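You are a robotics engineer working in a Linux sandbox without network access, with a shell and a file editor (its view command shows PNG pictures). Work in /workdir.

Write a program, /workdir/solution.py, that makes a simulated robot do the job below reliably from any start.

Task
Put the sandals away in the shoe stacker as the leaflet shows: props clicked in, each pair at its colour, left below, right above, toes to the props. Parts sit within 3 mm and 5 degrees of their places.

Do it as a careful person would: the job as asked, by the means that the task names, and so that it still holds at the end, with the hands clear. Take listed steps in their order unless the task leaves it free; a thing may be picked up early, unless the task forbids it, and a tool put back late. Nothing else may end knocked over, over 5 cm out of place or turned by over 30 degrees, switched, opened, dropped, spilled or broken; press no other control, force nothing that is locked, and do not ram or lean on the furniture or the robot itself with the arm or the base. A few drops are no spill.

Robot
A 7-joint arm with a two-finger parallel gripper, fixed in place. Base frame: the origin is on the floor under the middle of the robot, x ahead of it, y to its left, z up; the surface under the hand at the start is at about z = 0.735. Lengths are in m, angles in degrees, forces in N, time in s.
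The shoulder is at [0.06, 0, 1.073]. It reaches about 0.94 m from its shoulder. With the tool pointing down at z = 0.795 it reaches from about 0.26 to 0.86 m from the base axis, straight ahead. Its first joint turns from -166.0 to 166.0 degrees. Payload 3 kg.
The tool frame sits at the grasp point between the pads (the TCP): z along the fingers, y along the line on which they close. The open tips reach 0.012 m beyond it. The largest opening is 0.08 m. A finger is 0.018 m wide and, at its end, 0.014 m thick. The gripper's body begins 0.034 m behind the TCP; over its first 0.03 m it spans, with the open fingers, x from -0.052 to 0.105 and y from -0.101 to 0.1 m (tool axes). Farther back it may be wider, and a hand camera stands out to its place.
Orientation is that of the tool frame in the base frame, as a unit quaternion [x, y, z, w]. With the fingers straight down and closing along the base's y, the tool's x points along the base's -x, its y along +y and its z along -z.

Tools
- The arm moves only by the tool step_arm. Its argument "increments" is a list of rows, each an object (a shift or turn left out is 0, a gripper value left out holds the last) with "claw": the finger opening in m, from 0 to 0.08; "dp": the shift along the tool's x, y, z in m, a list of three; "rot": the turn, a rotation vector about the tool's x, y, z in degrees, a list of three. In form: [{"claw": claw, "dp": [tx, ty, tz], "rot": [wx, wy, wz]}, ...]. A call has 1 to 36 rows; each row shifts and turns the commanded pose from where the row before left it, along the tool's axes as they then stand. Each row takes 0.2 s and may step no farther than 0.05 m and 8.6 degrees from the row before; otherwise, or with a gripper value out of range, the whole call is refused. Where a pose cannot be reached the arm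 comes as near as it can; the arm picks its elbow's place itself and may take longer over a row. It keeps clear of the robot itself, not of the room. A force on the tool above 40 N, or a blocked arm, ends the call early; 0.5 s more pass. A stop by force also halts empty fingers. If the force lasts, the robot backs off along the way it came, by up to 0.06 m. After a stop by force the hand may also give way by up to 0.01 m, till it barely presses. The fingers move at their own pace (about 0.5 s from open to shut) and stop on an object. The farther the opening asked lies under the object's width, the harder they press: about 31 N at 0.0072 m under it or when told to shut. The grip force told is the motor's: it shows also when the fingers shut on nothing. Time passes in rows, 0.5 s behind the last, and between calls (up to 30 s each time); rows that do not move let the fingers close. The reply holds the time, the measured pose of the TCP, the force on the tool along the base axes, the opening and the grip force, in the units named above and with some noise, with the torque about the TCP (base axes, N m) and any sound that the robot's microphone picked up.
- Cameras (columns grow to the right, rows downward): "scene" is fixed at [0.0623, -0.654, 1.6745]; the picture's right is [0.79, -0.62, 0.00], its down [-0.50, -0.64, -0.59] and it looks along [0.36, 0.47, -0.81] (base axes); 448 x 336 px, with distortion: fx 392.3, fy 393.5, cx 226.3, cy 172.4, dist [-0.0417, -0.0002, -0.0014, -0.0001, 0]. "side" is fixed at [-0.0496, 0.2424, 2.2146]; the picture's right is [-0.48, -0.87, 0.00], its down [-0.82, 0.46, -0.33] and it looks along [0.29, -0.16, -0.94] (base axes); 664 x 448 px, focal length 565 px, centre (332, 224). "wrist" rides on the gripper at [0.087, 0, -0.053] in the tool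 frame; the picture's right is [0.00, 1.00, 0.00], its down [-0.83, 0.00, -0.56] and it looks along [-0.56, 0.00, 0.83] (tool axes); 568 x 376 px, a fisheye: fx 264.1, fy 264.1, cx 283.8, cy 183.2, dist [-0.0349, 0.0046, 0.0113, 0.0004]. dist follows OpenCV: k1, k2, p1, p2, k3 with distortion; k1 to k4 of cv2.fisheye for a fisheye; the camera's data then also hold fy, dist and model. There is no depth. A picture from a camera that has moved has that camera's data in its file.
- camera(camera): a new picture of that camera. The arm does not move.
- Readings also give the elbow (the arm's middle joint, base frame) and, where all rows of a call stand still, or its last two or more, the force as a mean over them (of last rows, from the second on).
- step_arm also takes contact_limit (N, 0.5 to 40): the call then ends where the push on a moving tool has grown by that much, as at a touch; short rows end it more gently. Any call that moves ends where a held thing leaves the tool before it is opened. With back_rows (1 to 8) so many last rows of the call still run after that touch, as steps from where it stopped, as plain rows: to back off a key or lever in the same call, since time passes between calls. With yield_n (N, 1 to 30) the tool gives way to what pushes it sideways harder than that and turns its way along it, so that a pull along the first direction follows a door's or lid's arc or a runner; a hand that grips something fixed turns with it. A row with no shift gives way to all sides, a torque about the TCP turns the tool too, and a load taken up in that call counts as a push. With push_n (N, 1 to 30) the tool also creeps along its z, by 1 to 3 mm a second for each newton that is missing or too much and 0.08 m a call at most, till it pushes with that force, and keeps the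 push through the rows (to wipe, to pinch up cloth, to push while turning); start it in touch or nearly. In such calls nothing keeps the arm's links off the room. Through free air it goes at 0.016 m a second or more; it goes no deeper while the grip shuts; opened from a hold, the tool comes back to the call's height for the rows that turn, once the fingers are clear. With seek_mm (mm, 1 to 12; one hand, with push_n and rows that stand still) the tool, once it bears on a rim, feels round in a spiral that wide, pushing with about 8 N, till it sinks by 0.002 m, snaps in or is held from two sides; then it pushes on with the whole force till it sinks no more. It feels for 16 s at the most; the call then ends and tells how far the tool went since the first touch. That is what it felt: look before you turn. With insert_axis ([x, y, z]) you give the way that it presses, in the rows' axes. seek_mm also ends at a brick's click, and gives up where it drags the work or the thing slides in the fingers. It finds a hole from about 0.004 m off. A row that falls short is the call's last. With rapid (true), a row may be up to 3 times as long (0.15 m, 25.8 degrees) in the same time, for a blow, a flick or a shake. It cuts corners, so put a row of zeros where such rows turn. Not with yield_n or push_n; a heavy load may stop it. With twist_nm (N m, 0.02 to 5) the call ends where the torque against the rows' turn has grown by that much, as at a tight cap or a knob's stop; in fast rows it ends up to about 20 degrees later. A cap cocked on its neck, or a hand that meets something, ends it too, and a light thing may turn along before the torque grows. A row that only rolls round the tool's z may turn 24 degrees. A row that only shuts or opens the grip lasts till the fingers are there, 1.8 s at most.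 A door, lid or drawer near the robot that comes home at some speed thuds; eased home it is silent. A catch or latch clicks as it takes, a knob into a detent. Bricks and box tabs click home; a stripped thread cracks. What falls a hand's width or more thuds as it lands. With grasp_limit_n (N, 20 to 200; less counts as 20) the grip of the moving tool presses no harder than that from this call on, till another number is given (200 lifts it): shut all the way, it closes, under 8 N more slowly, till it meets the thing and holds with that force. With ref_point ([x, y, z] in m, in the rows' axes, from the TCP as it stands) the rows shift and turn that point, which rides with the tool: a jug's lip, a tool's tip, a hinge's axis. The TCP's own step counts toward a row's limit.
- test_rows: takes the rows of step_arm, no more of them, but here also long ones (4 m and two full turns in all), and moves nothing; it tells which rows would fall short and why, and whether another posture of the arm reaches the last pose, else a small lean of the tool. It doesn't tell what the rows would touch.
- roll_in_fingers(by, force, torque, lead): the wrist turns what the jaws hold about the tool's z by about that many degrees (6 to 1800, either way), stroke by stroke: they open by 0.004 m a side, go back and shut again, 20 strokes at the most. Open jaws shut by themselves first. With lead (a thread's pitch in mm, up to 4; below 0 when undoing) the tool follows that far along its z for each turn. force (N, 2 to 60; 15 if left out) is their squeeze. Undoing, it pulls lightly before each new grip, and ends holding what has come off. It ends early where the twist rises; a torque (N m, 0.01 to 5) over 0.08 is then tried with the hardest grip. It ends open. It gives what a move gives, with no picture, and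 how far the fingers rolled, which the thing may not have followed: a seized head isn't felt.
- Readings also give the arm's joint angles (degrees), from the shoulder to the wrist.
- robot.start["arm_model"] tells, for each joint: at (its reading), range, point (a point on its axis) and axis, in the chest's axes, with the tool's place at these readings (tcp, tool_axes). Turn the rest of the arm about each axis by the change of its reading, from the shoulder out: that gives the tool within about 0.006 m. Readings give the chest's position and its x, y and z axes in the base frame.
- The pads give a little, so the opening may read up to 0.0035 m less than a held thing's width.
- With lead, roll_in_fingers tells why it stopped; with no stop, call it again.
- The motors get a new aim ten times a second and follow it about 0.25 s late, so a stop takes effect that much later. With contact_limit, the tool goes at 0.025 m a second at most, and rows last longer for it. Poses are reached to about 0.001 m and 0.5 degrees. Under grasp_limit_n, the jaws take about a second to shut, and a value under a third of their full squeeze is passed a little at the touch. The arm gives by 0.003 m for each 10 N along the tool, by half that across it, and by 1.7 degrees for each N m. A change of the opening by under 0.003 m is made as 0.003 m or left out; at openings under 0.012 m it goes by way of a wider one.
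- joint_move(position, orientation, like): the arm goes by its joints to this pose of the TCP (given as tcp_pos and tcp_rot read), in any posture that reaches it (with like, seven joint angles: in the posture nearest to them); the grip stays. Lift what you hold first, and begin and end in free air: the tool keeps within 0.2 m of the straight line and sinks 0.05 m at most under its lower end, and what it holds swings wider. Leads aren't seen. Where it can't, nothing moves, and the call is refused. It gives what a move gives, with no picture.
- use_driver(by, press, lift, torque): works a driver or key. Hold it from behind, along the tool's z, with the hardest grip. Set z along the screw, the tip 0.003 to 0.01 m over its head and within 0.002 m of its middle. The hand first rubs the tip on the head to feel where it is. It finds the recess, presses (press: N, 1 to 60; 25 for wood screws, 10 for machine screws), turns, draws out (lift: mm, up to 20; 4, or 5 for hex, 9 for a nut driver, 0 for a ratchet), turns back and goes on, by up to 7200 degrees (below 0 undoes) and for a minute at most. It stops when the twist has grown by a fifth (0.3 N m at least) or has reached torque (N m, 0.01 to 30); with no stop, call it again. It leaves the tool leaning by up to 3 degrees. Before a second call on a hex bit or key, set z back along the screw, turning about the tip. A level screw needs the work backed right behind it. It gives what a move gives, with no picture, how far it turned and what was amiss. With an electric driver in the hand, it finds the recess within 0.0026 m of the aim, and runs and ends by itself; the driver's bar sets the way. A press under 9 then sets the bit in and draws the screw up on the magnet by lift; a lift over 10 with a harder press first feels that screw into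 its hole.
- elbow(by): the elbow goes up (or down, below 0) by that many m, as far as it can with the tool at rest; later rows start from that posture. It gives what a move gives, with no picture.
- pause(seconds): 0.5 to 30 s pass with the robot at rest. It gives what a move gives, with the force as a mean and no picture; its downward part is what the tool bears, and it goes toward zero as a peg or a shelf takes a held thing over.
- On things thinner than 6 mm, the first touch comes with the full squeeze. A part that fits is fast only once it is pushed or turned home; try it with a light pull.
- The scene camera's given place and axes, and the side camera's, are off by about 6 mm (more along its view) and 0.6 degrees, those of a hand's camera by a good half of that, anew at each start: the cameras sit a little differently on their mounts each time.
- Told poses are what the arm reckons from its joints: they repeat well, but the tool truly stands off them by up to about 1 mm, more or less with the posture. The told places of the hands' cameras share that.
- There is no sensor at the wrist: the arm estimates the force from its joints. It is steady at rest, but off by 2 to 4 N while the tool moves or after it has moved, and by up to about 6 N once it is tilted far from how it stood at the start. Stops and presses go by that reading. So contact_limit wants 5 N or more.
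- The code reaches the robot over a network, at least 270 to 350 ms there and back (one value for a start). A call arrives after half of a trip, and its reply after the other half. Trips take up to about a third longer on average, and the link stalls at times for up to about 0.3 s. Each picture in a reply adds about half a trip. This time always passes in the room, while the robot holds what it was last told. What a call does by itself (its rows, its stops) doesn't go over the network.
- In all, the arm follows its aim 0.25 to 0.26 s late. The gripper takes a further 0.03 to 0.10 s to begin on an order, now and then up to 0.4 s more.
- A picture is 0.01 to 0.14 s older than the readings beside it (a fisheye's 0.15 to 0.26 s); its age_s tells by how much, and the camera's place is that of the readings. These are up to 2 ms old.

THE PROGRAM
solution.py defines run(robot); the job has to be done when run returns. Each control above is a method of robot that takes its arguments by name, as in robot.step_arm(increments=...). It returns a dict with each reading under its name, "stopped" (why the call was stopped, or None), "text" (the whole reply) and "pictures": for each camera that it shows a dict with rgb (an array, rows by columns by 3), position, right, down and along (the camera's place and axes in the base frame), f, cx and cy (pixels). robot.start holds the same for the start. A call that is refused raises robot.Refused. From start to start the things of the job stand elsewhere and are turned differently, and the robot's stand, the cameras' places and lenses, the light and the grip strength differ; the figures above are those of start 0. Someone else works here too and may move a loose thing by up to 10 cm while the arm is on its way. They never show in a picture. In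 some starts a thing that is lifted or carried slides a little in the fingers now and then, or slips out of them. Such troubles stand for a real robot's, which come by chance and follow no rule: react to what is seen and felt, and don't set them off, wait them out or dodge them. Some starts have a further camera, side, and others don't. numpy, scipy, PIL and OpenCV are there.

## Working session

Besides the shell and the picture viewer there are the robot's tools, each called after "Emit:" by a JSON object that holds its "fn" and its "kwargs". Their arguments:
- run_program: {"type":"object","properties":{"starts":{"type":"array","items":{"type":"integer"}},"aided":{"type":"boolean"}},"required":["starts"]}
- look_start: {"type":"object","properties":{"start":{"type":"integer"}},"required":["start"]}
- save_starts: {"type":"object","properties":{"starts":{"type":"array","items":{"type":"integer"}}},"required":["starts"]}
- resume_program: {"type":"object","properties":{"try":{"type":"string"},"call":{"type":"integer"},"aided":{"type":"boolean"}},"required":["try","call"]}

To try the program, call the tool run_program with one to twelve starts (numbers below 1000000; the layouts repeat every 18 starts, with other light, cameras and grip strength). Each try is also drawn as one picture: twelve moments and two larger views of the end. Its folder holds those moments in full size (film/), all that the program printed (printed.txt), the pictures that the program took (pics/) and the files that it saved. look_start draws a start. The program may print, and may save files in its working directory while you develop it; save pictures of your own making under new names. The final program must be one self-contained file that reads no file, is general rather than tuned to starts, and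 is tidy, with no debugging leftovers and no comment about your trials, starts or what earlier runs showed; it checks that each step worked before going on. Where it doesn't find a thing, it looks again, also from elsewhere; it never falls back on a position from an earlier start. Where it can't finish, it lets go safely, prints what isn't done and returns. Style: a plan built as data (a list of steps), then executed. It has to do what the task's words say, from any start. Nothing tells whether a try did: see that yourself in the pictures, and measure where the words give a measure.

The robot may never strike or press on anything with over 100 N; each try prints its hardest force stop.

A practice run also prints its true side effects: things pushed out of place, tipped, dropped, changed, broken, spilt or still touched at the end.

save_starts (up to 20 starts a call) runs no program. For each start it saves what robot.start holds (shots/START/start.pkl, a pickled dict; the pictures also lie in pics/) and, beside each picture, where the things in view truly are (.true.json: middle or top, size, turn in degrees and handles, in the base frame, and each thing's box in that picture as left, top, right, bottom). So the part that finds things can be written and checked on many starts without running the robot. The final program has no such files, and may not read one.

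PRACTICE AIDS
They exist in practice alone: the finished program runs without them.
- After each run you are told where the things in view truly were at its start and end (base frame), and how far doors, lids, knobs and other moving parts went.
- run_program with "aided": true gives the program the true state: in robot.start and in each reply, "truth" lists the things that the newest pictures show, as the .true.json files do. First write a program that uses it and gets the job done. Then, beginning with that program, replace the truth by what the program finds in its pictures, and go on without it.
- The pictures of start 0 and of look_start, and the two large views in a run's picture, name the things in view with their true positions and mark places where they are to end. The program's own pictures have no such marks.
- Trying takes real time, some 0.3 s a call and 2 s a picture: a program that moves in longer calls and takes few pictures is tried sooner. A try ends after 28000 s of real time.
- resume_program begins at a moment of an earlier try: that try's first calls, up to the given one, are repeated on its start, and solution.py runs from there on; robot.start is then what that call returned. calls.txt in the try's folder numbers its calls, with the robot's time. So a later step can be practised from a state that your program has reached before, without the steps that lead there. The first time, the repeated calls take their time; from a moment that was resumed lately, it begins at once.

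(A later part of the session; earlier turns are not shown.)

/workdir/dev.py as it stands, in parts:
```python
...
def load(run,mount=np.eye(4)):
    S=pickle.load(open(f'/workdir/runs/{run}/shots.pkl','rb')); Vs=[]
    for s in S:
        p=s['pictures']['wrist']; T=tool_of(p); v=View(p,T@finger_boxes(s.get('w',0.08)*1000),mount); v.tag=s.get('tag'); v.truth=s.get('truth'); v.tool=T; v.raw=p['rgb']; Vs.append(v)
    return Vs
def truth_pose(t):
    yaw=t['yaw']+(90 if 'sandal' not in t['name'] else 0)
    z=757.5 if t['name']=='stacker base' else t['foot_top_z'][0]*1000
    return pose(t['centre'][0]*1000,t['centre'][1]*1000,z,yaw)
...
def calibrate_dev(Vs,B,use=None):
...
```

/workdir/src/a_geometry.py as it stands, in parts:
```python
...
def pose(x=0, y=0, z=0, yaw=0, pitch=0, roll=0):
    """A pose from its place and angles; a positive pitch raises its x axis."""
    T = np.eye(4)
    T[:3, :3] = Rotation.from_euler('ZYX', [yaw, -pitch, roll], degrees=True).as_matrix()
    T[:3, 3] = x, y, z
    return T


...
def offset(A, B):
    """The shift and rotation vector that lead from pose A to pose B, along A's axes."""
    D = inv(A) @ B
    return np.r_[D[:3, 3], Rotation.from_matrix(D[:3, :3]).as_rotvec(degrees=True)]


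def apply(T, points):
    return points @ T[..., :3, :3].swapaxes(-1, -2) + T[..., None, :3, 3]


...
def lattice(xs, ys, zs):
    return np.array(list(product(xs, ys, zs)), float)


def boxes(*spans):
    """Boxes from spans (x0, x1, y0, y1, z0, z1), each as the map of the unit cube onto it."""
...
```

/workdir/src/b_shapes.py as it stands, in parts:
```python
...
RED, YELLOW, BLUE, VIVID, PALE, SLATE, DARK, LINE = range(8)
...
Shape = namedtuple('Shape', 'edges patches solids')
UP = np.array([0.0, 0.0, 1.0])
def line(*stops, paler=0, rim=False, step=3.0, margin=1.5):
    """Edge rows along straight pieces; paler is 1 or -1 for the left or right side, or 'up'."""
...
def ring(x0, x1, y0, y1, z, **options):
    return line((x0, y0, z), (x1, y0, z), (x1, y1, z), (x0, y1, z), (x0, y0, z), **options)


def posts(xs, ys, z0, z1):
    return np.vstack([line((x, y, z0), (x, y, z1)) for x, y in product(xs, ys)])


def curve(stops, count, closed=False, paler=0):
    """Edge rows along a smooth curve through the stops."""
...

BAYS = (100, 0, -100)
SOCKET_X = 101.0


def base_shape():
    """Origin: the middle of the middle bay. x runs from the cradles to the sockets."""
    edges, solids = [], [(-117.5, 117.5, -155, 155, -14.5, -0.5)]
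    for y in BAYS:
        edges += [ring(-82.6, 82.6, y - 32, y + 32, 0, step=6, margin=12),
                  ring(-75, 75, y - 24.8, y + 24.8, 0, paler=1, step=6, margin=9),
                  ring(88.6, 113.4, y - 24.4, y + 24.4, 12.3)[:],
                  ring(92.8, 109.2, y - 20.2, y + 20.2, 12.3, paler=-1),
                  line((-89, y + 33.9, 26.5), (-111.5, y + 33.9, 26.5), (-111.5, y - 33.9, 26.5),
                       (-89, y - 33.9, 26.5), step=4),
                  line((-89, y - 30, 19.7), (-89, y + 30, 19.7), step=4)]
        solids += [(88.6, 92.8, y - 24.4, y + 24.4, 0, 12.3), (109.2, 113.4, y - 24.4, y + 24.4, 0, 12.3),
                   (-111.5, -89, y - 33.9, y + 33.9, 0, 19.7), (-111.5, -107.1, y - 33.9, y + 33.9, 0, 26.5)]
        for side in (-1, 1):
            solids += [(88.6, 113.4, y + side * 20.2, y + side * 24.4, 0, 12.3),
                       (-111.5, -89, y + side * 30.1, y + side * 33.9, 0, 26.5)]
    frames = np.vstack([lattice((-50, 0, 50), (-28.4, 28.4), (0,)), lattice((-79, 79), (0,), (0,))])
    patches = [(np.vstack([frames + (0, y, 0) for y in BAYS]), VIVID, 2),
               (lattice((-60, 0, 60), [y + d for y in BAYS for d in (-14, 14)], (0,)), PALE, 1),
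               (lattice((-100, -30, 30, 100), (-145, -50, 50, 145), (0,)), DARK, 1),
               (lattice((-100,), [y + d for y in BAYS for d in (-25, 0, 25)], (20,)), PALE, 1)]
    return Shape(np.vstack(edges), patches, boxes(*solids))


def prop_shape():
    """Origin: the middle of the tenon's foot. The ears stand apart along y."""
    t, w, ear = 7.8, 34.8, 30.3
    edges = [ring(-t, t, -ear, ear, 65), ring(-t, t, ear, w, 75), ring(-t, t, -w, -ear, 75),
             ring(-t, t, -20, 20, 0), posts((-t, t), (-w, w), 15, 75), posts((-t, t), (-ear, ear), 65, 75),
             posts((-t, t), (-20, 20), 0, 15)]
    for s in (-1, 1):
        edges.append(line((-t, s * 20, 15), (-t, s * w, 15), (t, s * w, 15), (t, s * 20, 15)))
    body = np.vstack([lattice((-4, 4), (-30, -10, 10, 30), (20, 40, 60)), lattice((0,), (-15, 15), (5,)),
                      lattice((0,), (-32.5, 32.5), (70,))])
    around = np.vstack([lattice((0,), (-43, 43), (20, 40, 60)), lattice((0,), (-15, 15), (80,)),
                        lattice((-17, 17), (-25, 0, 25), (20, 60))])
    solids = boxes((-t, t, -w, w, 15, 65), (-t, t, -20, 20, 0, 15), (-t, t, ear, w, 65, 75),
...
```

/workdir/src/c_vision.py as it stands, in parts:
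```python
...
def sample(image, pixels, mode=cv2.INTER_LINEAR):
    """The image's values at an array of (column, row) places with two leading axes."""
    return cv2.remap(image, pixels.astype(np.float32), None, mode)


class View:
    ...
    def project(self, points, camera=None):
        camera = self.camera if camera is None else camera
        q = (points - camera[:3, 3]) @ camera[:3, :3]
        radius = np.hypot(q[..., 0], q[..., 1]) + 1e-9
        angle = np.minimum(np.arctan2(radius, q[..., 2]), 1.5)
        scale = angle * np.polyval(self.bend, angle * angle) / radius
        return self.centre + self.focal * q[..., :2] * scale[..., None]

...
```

View /workdir/v/a.png

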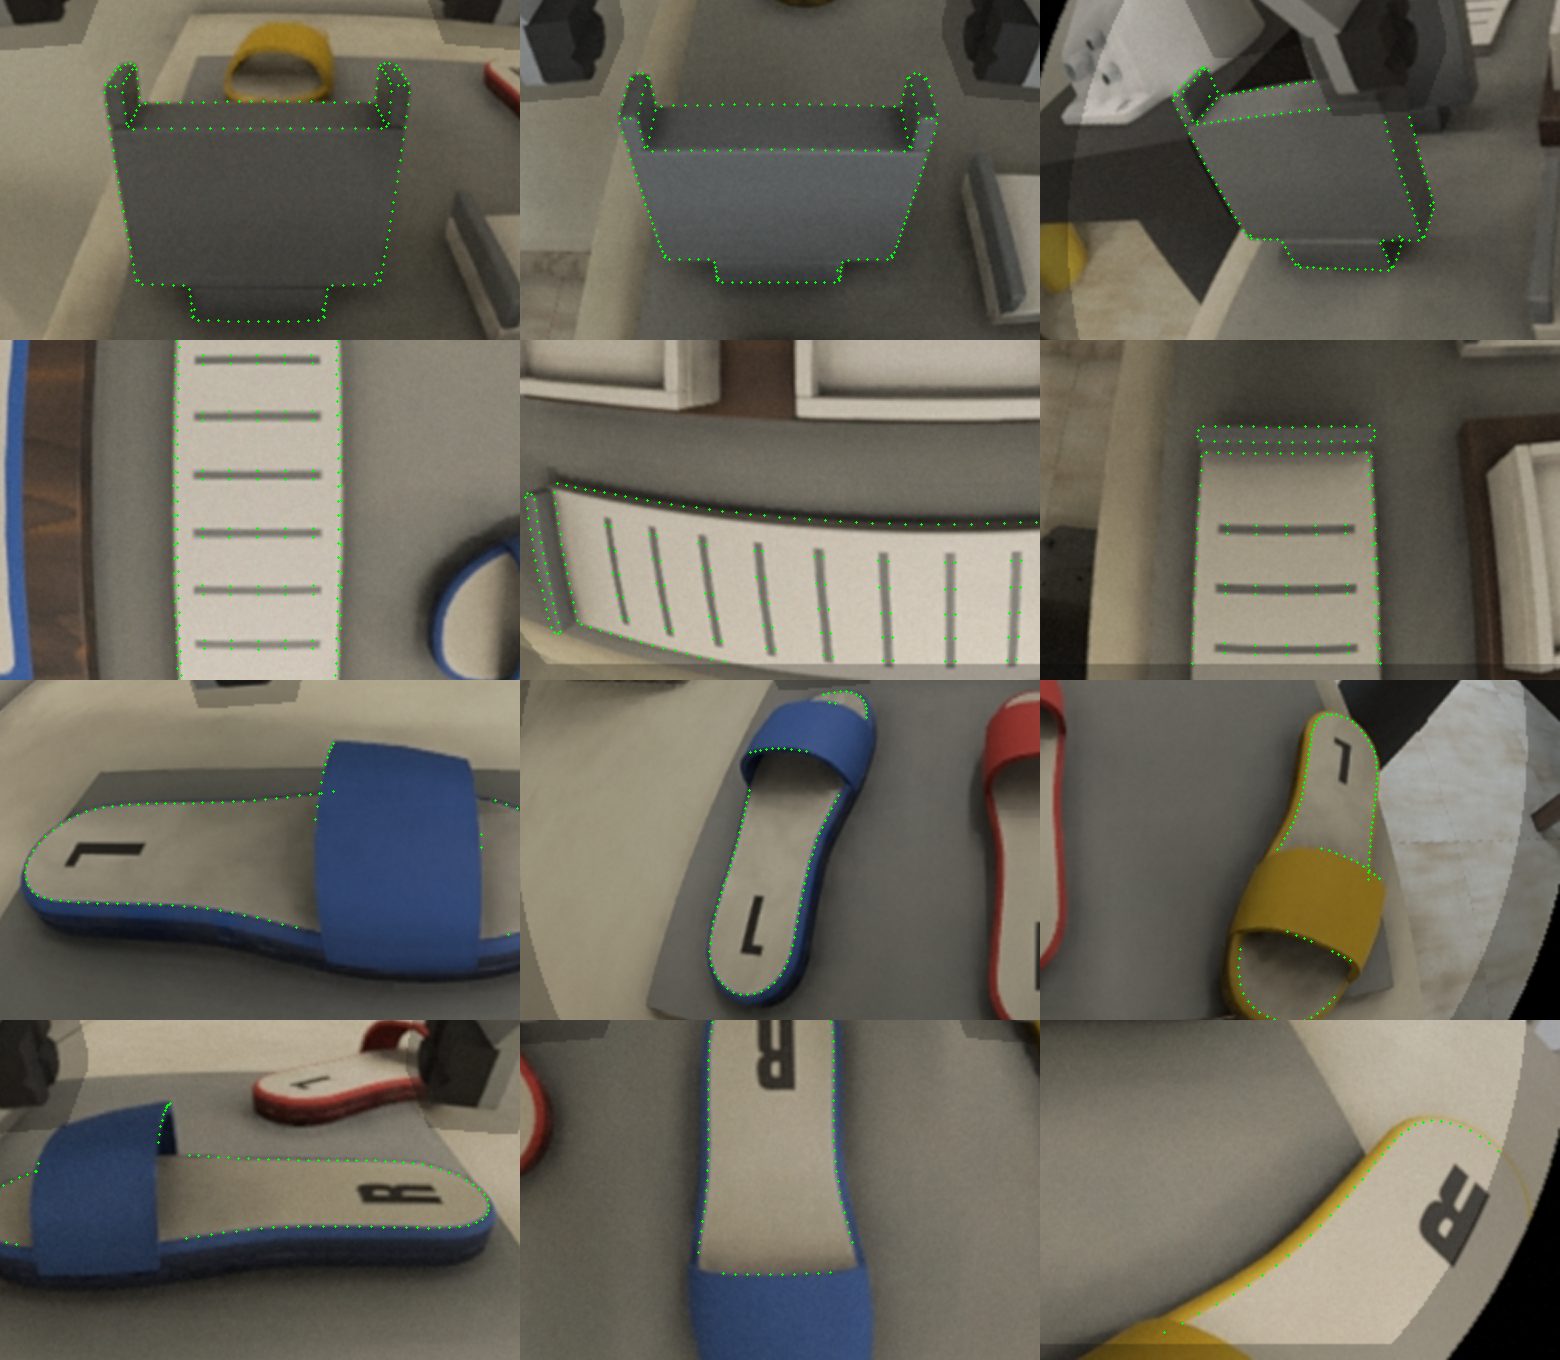

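```bash
cd /workdir && python3 - <<'E'
s=open('src/b_shapes.py').read()
a=s.index('BAYS = ')
s=s[:a]+'''BAYS = (100, 0, -100)


def base_shape():
    """Origin: the middle of the middle bay. x runs from the cradles to the sockets."""
    edges, solids = [], [(-117.5, 117.5, -155, 155, -14.5, -0.5)]
    for y in BAYS:
        socket, cradle = (88.4, 113.5, y - 24.5, y + 24.5), (-111.5, -88.9, y - 34, y + 34)
        edges += [ring(-82.4, 82.4, y - 31.9, y + 31.9, 0, step=6, margin=12),
                  ring(-75.1, 75.1, y - 24.8, y + 24.8, 0, paler=1, step=6, margin=9),
                  ring(*socket, 12.7, paler=1, rim=True), ring(*socket, 0.4, paler='up', step=4),
                  ring(92.8, 109.1, y - 20.2, y + 20.2, 12.7, paler=-1),
                  line((-88.9, y + 34, 26.6), (-111.5, y + 34, 26.6), (-111.5, y - 34, 26.6),
                       (-88.9, y - 34, 26.6), paler=1, rim=True, step=4),
                  line((-88.9, y - 29, 19), (-88.9, y + 29, 19), paler=1, rim=True, step=4),
                  ring(*cradle, 0.4, paler='up', step=4)]
        solids += [(*socket, 0, 12.7), (*cradle, 0, 19), (-111.5, -107.1, y - 34, y + 34, 19, 26.6),
                   (-111.5, -88.9, y + 30.1, y + 34, 19, 26.6), (-111.5, -88.9, y - 34, y - 30.1, 19, 26.6)]
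    patches = [(np.vstack([BAY_FRAME + (0, y, 0) for y in BAYS]), VIVID, 2),
               (lattice((-60, 0, 60), [y + d for y in BAYS for d in (-14, 14)], (0,)), PALE, 1),
               (lattice((-100, -30, 30, 100), (-145, -50, 50, 145), (0,)), DARK, 1),
               (lattice((-100,), [y + d for y in BAYS for d in (-25, 0, 25)], (20,)), PALE, 1)]
    return Shape(np.vstack(edges), patches, boxes(*solids))


def prop_shape():
    """Origin: the middle of the tenon's foot. The ears stand apart along y."""
    t, w, ear, tenon, waist, shoulder = 7.55, 34.7, 30.4, 19.65, 14.8, 64.1
    edges = [ring(-t, t, -ear, ear, shoulder), ring(-t, t, ear, w, 75), ring(-t, t, -w, -ear, 75),
             ring(-t, t, -tenon, tenon, 0), posts((-t, t), (-w, w), waist, 75),
             posts((-t, t), (-ear, ear), shoulder, 75), posts((-t, t), (-tenon, tenon), 0, waist)]
    for s in (-1, 1):
        edges.append(line((-t, s * tenon, waist), (-t, s * w, waist), (t, s * w, waist), (t, s * tenon, waist)))
    body = np.vstack([lattice((-4, 4), (-30, -10, 10, 30), (20, 40, 60)), lattice((0,), (-15, 15), (5,)),
                      lattice((0,), (-32.5, 32.5), (70,))])
    around = np.vstack([lattice((0,), (-43, 43), (20, 40, 60)), lattice((0,), (-15, 15), (80,)),
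                        lattice((-17, 17), (-25, 0, 25), (20, 60))])
    solids = boxes((-t, t, -w, w, waist, shoulder), (-t, t, -tenon, tenon, 0, waist + 2),
                   (-t, t, ear, w, shoulder - 2, 75), (-t, t, -w, -ear, shoulder - 2, 75))
    return Shape(np.vstack(edges), [(body, SLATE, 2), (around, SLATE, -1)], solids)


def deck_shape():
    """Origin: the middle of the underside. x runs from the lip to the far end."""
    w, stripes = 28.8, -78.2 + 20 * np.arange(9)
    edges = [line((-105, -w, 8.9), (111, -w, 8.9), (111, w, 8.9), (-105, w, 8.9), paler=1, rim=True, step=4),
             ring(-110.6, 111, -w, w, 1, paler='up', step=6), ring(-110.4, -105.1, -w, w, 20.5, step=4),
             line((-105.1, w, 8.9), (-105.1, -w, 8.9), paler=1, step=4)]
    for x, side in product(stripes, (-1, 1)):
        edges.append(line((x - 1.54 * side, -22, 9.3), (x - 1.54 * side, 22, 9.3), paler=side, step=8, margin=3))
    around = np.vstack([lattice((-80, -25, 25, 80), (-39, 39), (9,)), lattice((120,), (-15, 15), (9,))])
    patches = [(lattice((-88, -48, -8, 32, 72, 104), (-23, 23), (9,)), PALE, 2),
               (lattice(stripes, (-12, 12), (9,)), LINE, 1),
               (lattice((-108,), (-20, 0, 20), (21,)), PALE, -0.5), (around, PALE, -1)]
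    return Shape(np.vstack(edges), patches, boxes((-111, 111, -w, w, 0, 9), (-110.6, -105, -w, w, 7, 20.6)))


def sandal_shape(tint, side):
    """Origin: the middle of the sole's underside. x runs to the toe; side is 1 for a left one."""
    outline = curve([(x, side * y, 14.1 + 0.75 * (x / 80 + (x / 80) ** 2)) for x, y in INSOLE], 110,
                    closed=True, paler=side)
    edges = [outline[(outline[:, 0] < 16) | (outline[:, 0] > 57)],
             curve([(19, side * (1.4 + y), z) for y, z in ((-16, 36.3), (0, 39.2), (16, 36.3))], 10),
             curve([(52, side * (y - 0.9), z) for y, z in ((-16, 31), (0, 33.3), (16, 31))], 10)]
    strap = np.vstack([lattice((25, 36, 47), (-7, 7), (35,)), lattice((25, 36, 47), (-22, 22), (28,))])
    patches = [(strap, tint, 2), (lattice((-69, -28, -12, 2, 66), (-8 * side, 10 * side), (14,)), PALE, 1),
               (outline[::6, :3] - 1.5 * outline[::6, 6:9] - UP, tint, 1),
               (lattice((-58, -49, -40), (2.5 * side + 3,), (14,)), LINE, 0.5)]
    solids = boxes((-80, 5, -20 * side, 25.5 * side, 0, 13.5), (5, 66, -29.5, 29.5, 0, 13.5),
                   (66, 80, -22 * side, 18 * side, 0, 13.5), (19, 52, -28, 28, 12, 30), (19, 40, -17, 17, 28, 36.5),
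                   (19, 28, -8, 8, 28, 39))
    return Shape(np.vstack(edges), patches, solids)


BAY_FRAME = np.vstack([lattice((-50, 0, 50), (-28.4, 28.4), (0,)), lattice((-79, 79), (0,), (0,))])
INSOLE = [(-77.6, 2.8), (-74.9, -8.6), (-66.4, -15.8), (-55, -17.8), (-35, -17.2), (-15, -17.1), (0.1, -19),
          (18.2, -23.6), (35, -26.5), (51.9, -25.5), (66.3, -21.9), (74.9, -13.5), (76.6, -2), (73.4, 9.3),
          (64.2, 18.3), (52.1, 23.9), (35, 26.7), (15, 26.2), (0.1, 24), (-15, 22.8), (-35, 22.8),
          (-54.9, 22.3), (-65.6, 19.7), (-73.3, 13.1)]
BASE, PROP, DECK = base_shape(), prop_shape(), deck_shape()
'''
open('src/b_shapes.py','w').write(s)
E
cat > t2.py <<'E'
from dev import *
Vs=load('002_start0')+load('003_start0'); b=[t for v in Vs for t in v.truth if t['name']=='stacker base'][0]; B,x,n,r=calibrate_dev(Vs,truth_pose(b))
l=[t for v in Vs for t in v.truth if 'leaflet' in t['name']][0]; print(l)
L=pose(l['centre'][0]*1000,l['centre'][1]*1000,735,l['yaw']+90)
for i,v in enumerate(Vs):
    q=apply(inv(L),v.camera[None,:3,3])[0]; print(i,v.tag,q.round(),(L[:3,:3].T@v.camera[:3,2]).round(2)) if q[0]>-330 and (L[:3,:3].T@v.camera[:3,2])[0]>0.55 else 0
pickle.dump((L,[(v.camera) for v in Vs]),open('leaf.pkl','wb'))
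E
python3 t2.py; cat f4.py
```

```text
{'name': 'stacker leaflet', 'centre': [0.789, 0.008, 0.868], 'size': [0.42, 0.193, 0.265], 'yaw': -92.0, 'tilt': 0, 'foot_top_z': [0.735, 1.0]}
0 None [-193.  103.  267.] [ 0.9   0.03 -0.43]
1 None [-188.  -16.  267.] [ 0.9   0.03 -0.44]
2 None [-186. -135.  267.] [ 0.9   0.03 -0.44]
3 None [-214. -139.  186.] [ 0.9   0.03 -0.43]
4 None [-219.  -17.  186.] [ 0.9   0.03 -0.43]
5 None [-223.  102.  186.] [ 0.9   0.03 -0.43]
6 None [-288.  -29.  187.] [ 0.56  0.02 -0.83]
25 leaf [-184. -147.  167.] [ 0.81  0.03 -0.59]
26 leaf [-149. -145.  151.] [ 0.7   0.02 -0.71]
27 leaf [-151. -115.  151.] [ 0.7   0.02 -0.71]
28 leaf [-153.  -14.  152.] [ 0.7   0.02 -0.72]
from boxfit import *
# leaflet plane guess, then the dark base rectangle fitted in 3-D
vs=[B[9],B[10],B[11],A[3],A[4]]
def frame(x):
    R=Rot.from_euler('zy',[0,0]).as_matrix()
    R=Rot.from_euler('ZYX',[x[3]*10,-x[4]*10,x[5]*10]).as_matrix()
    return R,x[:3]
# triangulate the corners
def tri(obs):
    Aa=np.zeros((3,3));b=np.zeros(3)
    for v,uv in obs:
        c,d=v.ray(uv); M=np.eye(3)-np.outer(d,d); Aa+=M;b+=M@c
    return np.linalg.solve(Aa,b)
def px(x,y): return np.array([567-(x/2+60-0.25),375-(y/2+60-0.25)])
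c1=tri([(B[10],px(168,425)),(A[3],px(1153-896,1138-632))]); c2=tri([(B[10],px(626,447)),(A[3],px(1494-896,1150-632))]); c3=tri([(B[10],px(129,72)),(A[3],px(1148-896,885-632))])
print(c1*1000,c2*1000,c3*1000,np.linalg.norm(c2-c1),np.linalg.norm(c3-c1))
a=(c3-c1)/np.linalg.norm(c3-c1); b=(c1-c2); b-=a*(a@b); b/=np.linalg.norm(b); R0=np.c_[a,b,np.cross(a,b)]; o0=(c2+c3)/2
def fn(x):
    return rect(-x[6],x[6],-x[7],x[7],0),[],R0@Rot.from_rotvec(x[3:6]*10).as_matrix(),o0+x[:3]
x=fit(vs,fn,[0,0,0,0,0,0,np.linalg.norm(c3-c1)*500,np.linalg.norm(c2-c1)*500],'x y z a b c hu hv',rngs=(5,3,2,2),show=(0,1),out='v/c.png')
_,_,R,o=fn(x); print('lean',np.degrees(np.arccos(R[2,0])),o,x[6]/x[7],117.5/155)
k=x[7]/0.155
ra=(-0.165,0.165);rb=(-0.125,0.125);res=0.0002; ims=[]
for v in vs[:3]:
    d=np.zeros(6); P,T,_=segs(fn(x)[0]); P=P@R.T+o;T=T@R.T
    q,n,ok=search(v,P,T,2); r=least_squares(lambda d:np.r_[((v.proj(P,V.cal+d)-q)*n).sum(1)[ok],d*[500,500,500,100,100,100]],d,loss='cauchy',f_scale=0.3,x_scale=1e-3); v.d=r.x
    ims.append(v.plane(o,-R[:,1]*k,R[:,0]*k,ra,rb,res).astype(float))
im=np.clip(np.median(ims,0)*1.5,0,255).astype(np.uint8); cv2.imwrite('v/leaf.png',im)
cv2.imwrite('v/a.png',grid(im,ra,rb,res))
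```

```bash
cd /workdir && cat > t2.py <<'E'
from dev import *
Vs=load('002_start0')+load('003_start0'); b=[t for v in Vs for t in v.truth if t['name']=='stacker base'][0]; B,x,n,r=calibrate_dev(Vs,truth_pose(b))
L=pose(789-96.5*np.cos(np.radians(-2)),8-96.5*np.sin(np.radians(-2)),735,-2); F=L@pose(pitch=60)
ra,rb,res=(-225,225),(-10,315),0.3
A,Bb=np.meshgrid(np.arange(*ra,res),np.arange(rb[1],rb[0],-res)); W=apply(F,np.stack([Bb,-A,0*A],-1))
acc=0;ws=1e-9
for i in (0,1,2,3,4,5,25,26,27,28):
    v=Vs[i]; p=v.project(W); d=norm(W-v.camera[:3,3],axis=2); w=sample(v.free,p)*(100/d)**14
    acc=acc+w[...,None]*sample(v.raw[...,::-1].astype(np.float32),p,cv2.INTER_CUBIC); ws=ws+w
im=np.clip(acc/ws[...,None]*1.3,0,255).astype(np.uint8)
for a in range(-200,201,50): x=int((a-ra[0])/res); im[::6,x]=(0,200,0); cv2.putText(im,str(-a),(x,12),0,0.45,(255,0,0))
for b in range(0,301,50): y=int((rb[1]-b)/res); im[y,::6]=(0,200,0); cv2.putText(im,str(b),(0,y),0,0.45,(255,0,0))
cv2.imwrite('v/a.png',im)
E
python3 t2.py
```

```text
(no output)
```

View /workdir/v/a.png

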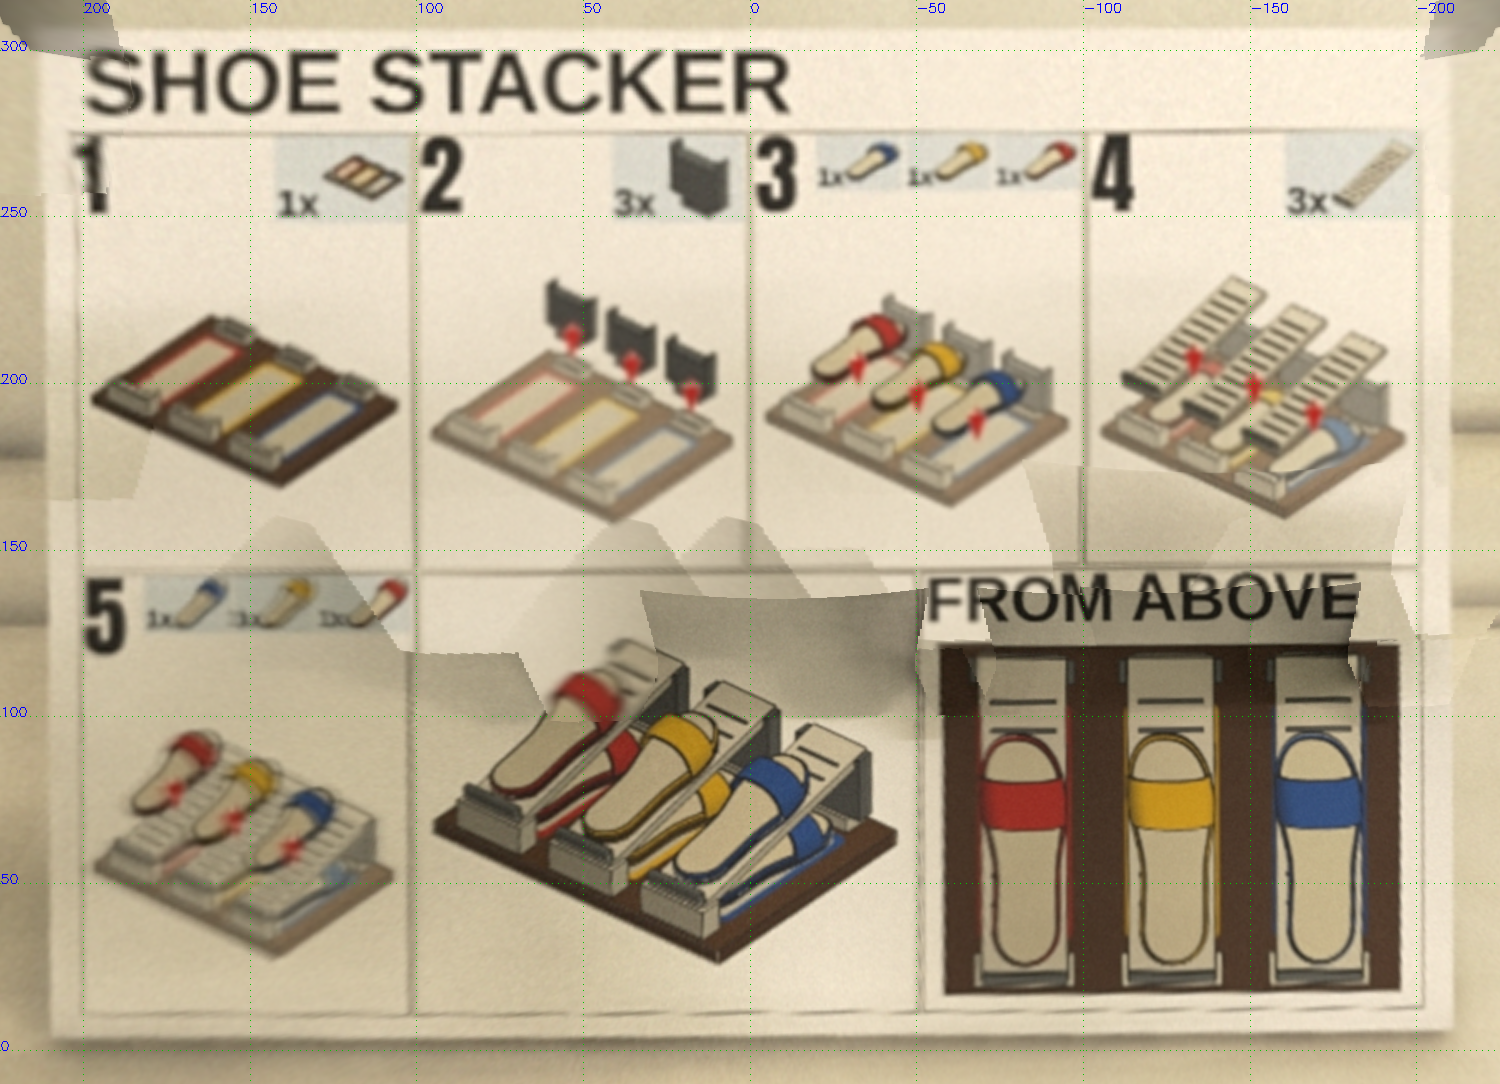

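```bash
cd /workdir && cat > t3.py <<'E'
from dev import *
Vs=load('002_start0')+load('003_start0'); b=[t for v in Vs for t in v.truth if t['name']=='stacker base'][0]; B,x,n,r=calibrate_dev(Vs,truth_pose(b))
L=pose(789-96.5*np.cos(np.radians(-2)),8-96.5*np.sin(np.radians(-2)),735,-2); F=L@pose(pitch=60)
panel=Shape(np.vstack([ring(17.5,121.5,-194.5,-57,0,paler=-1)]),None,boxes((0,1,0,1,-5,-4)))
F,sh,n=fit(panel,F,[Vs[i] for i in (3,4,5,25,26,27,28)],(3,3,3,2,2,2)); print(sh,n,offset(L@pose(pitch=60),F))
ra,rb,res=(-100,50),(20,130),0.1
A,Bb=np.meshgrid(np.arange(*ra,res),np.arange(rb[1],rb[0],-res)); W=apply(F,np.stack([Bb,-A,0*A],-1))
v=Vs[28]; im=np.clip(sample(v.raw[...,::-1].astype(np.float32),v.project(W),cv2.INTER_CUBIC)*1.6,0,255).astype(np.uint8)
cv2.imwrite('v/iso.png',im); cv2.imwrite('v/a.png',im)
E
python3 t3.py
```

```text
0.9083574752444163 1043 [-0.3  -0.92  1.82  0.65  0.03  0.18]
```

View /workdir/v/a.png

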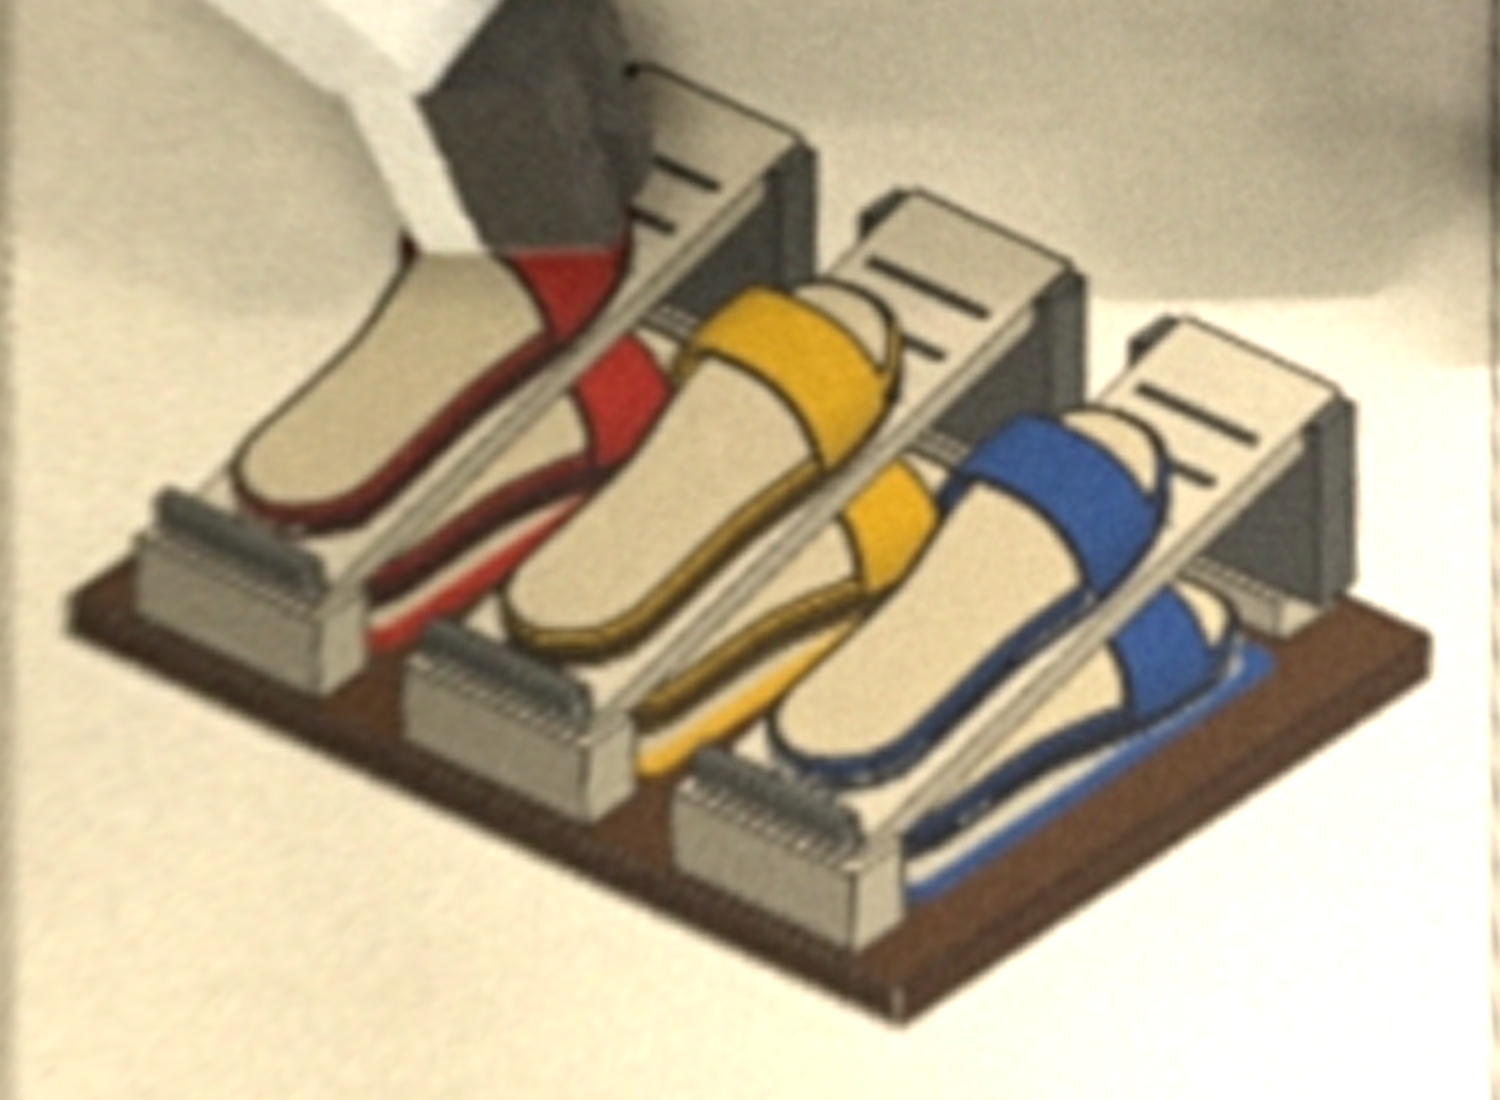

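```bash
cd /workdir && cat > t4.py <<'E'
from dev import *
im=cv2.imread('v/iso.png')
pts=[((-117.5,-155,-14.5),(900,1026)),((-117.5,-155,-0.5),(898,988)),((117.5,-155,-0.5),(1428,636)),((117.5,-155,-14.5),(1428,675)),((-117.5,155,-0.5),(70,596)),((-117.5,155,-14.5),(70,634)),
 ((-111.5,-134,0),(853,949)),((-111.5,-34,0),(586,822)),((-111.5,66,0),(319,696)),((-111.5,-134,26.6),(853,874)),((-111.5,-34,26.6),(586,747)),((-111.5,66,26.6),(319,620)),((88.4,-124.5,0),(1280,637)),((109,-135,75),(1353,400)),((109,-35,75),(1085,274))]
X=np.array([p[0] for p in pts]);U=np.array([p[1] for p in pts],float); A=np.linalg.lstsq(np.c_[X,np.ones(len(X))],U,rcond=None)[0]; print(A,(np.c_[X,np.ones(len(X))]@A-U).std())
pr=lambda P:np.c_[P,np.ones(len(P))]@A
D=pose(3.2,0,44.6,0,12.8); z=2; big=cv2.resize(im,None,fx=z,fy=z,interpolation=cv2.INTER_CUBIC)
def dr(P,c):
    for a in pr(P)*z: cv2.circle(big,tuple(a.round().astype(int)),3,c,-1)
for y in (0,-100):
    Y=pose(0,y); dr(apply(Y,sandal_shape(0,1).edges[:,:3]),(0,255,0)); dr(apply(Y@D@pose(-18.7,0,9),sandal_shape(0,-1).edges[:,:3]),(255,0,255))
    dr(apply(Y@D,DECK.edges[DECK.edges[:,2]>5,:3]),(255,255,0)); dr(apply(Y,ring(-82.4,82.4,-31.9,31.9,0,step=6)[:,:3]),(0,0,255))
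cv2.imwrite('v/a.png',big[500:1900,1150:2800])
E
python3 t4.py
```

```text
[[  2.26  -1.5 ]
 [ -2.67  -1.27]
 [ -0.04  -2.92]
 [748.31 612.75]] 1.123753081477415
```

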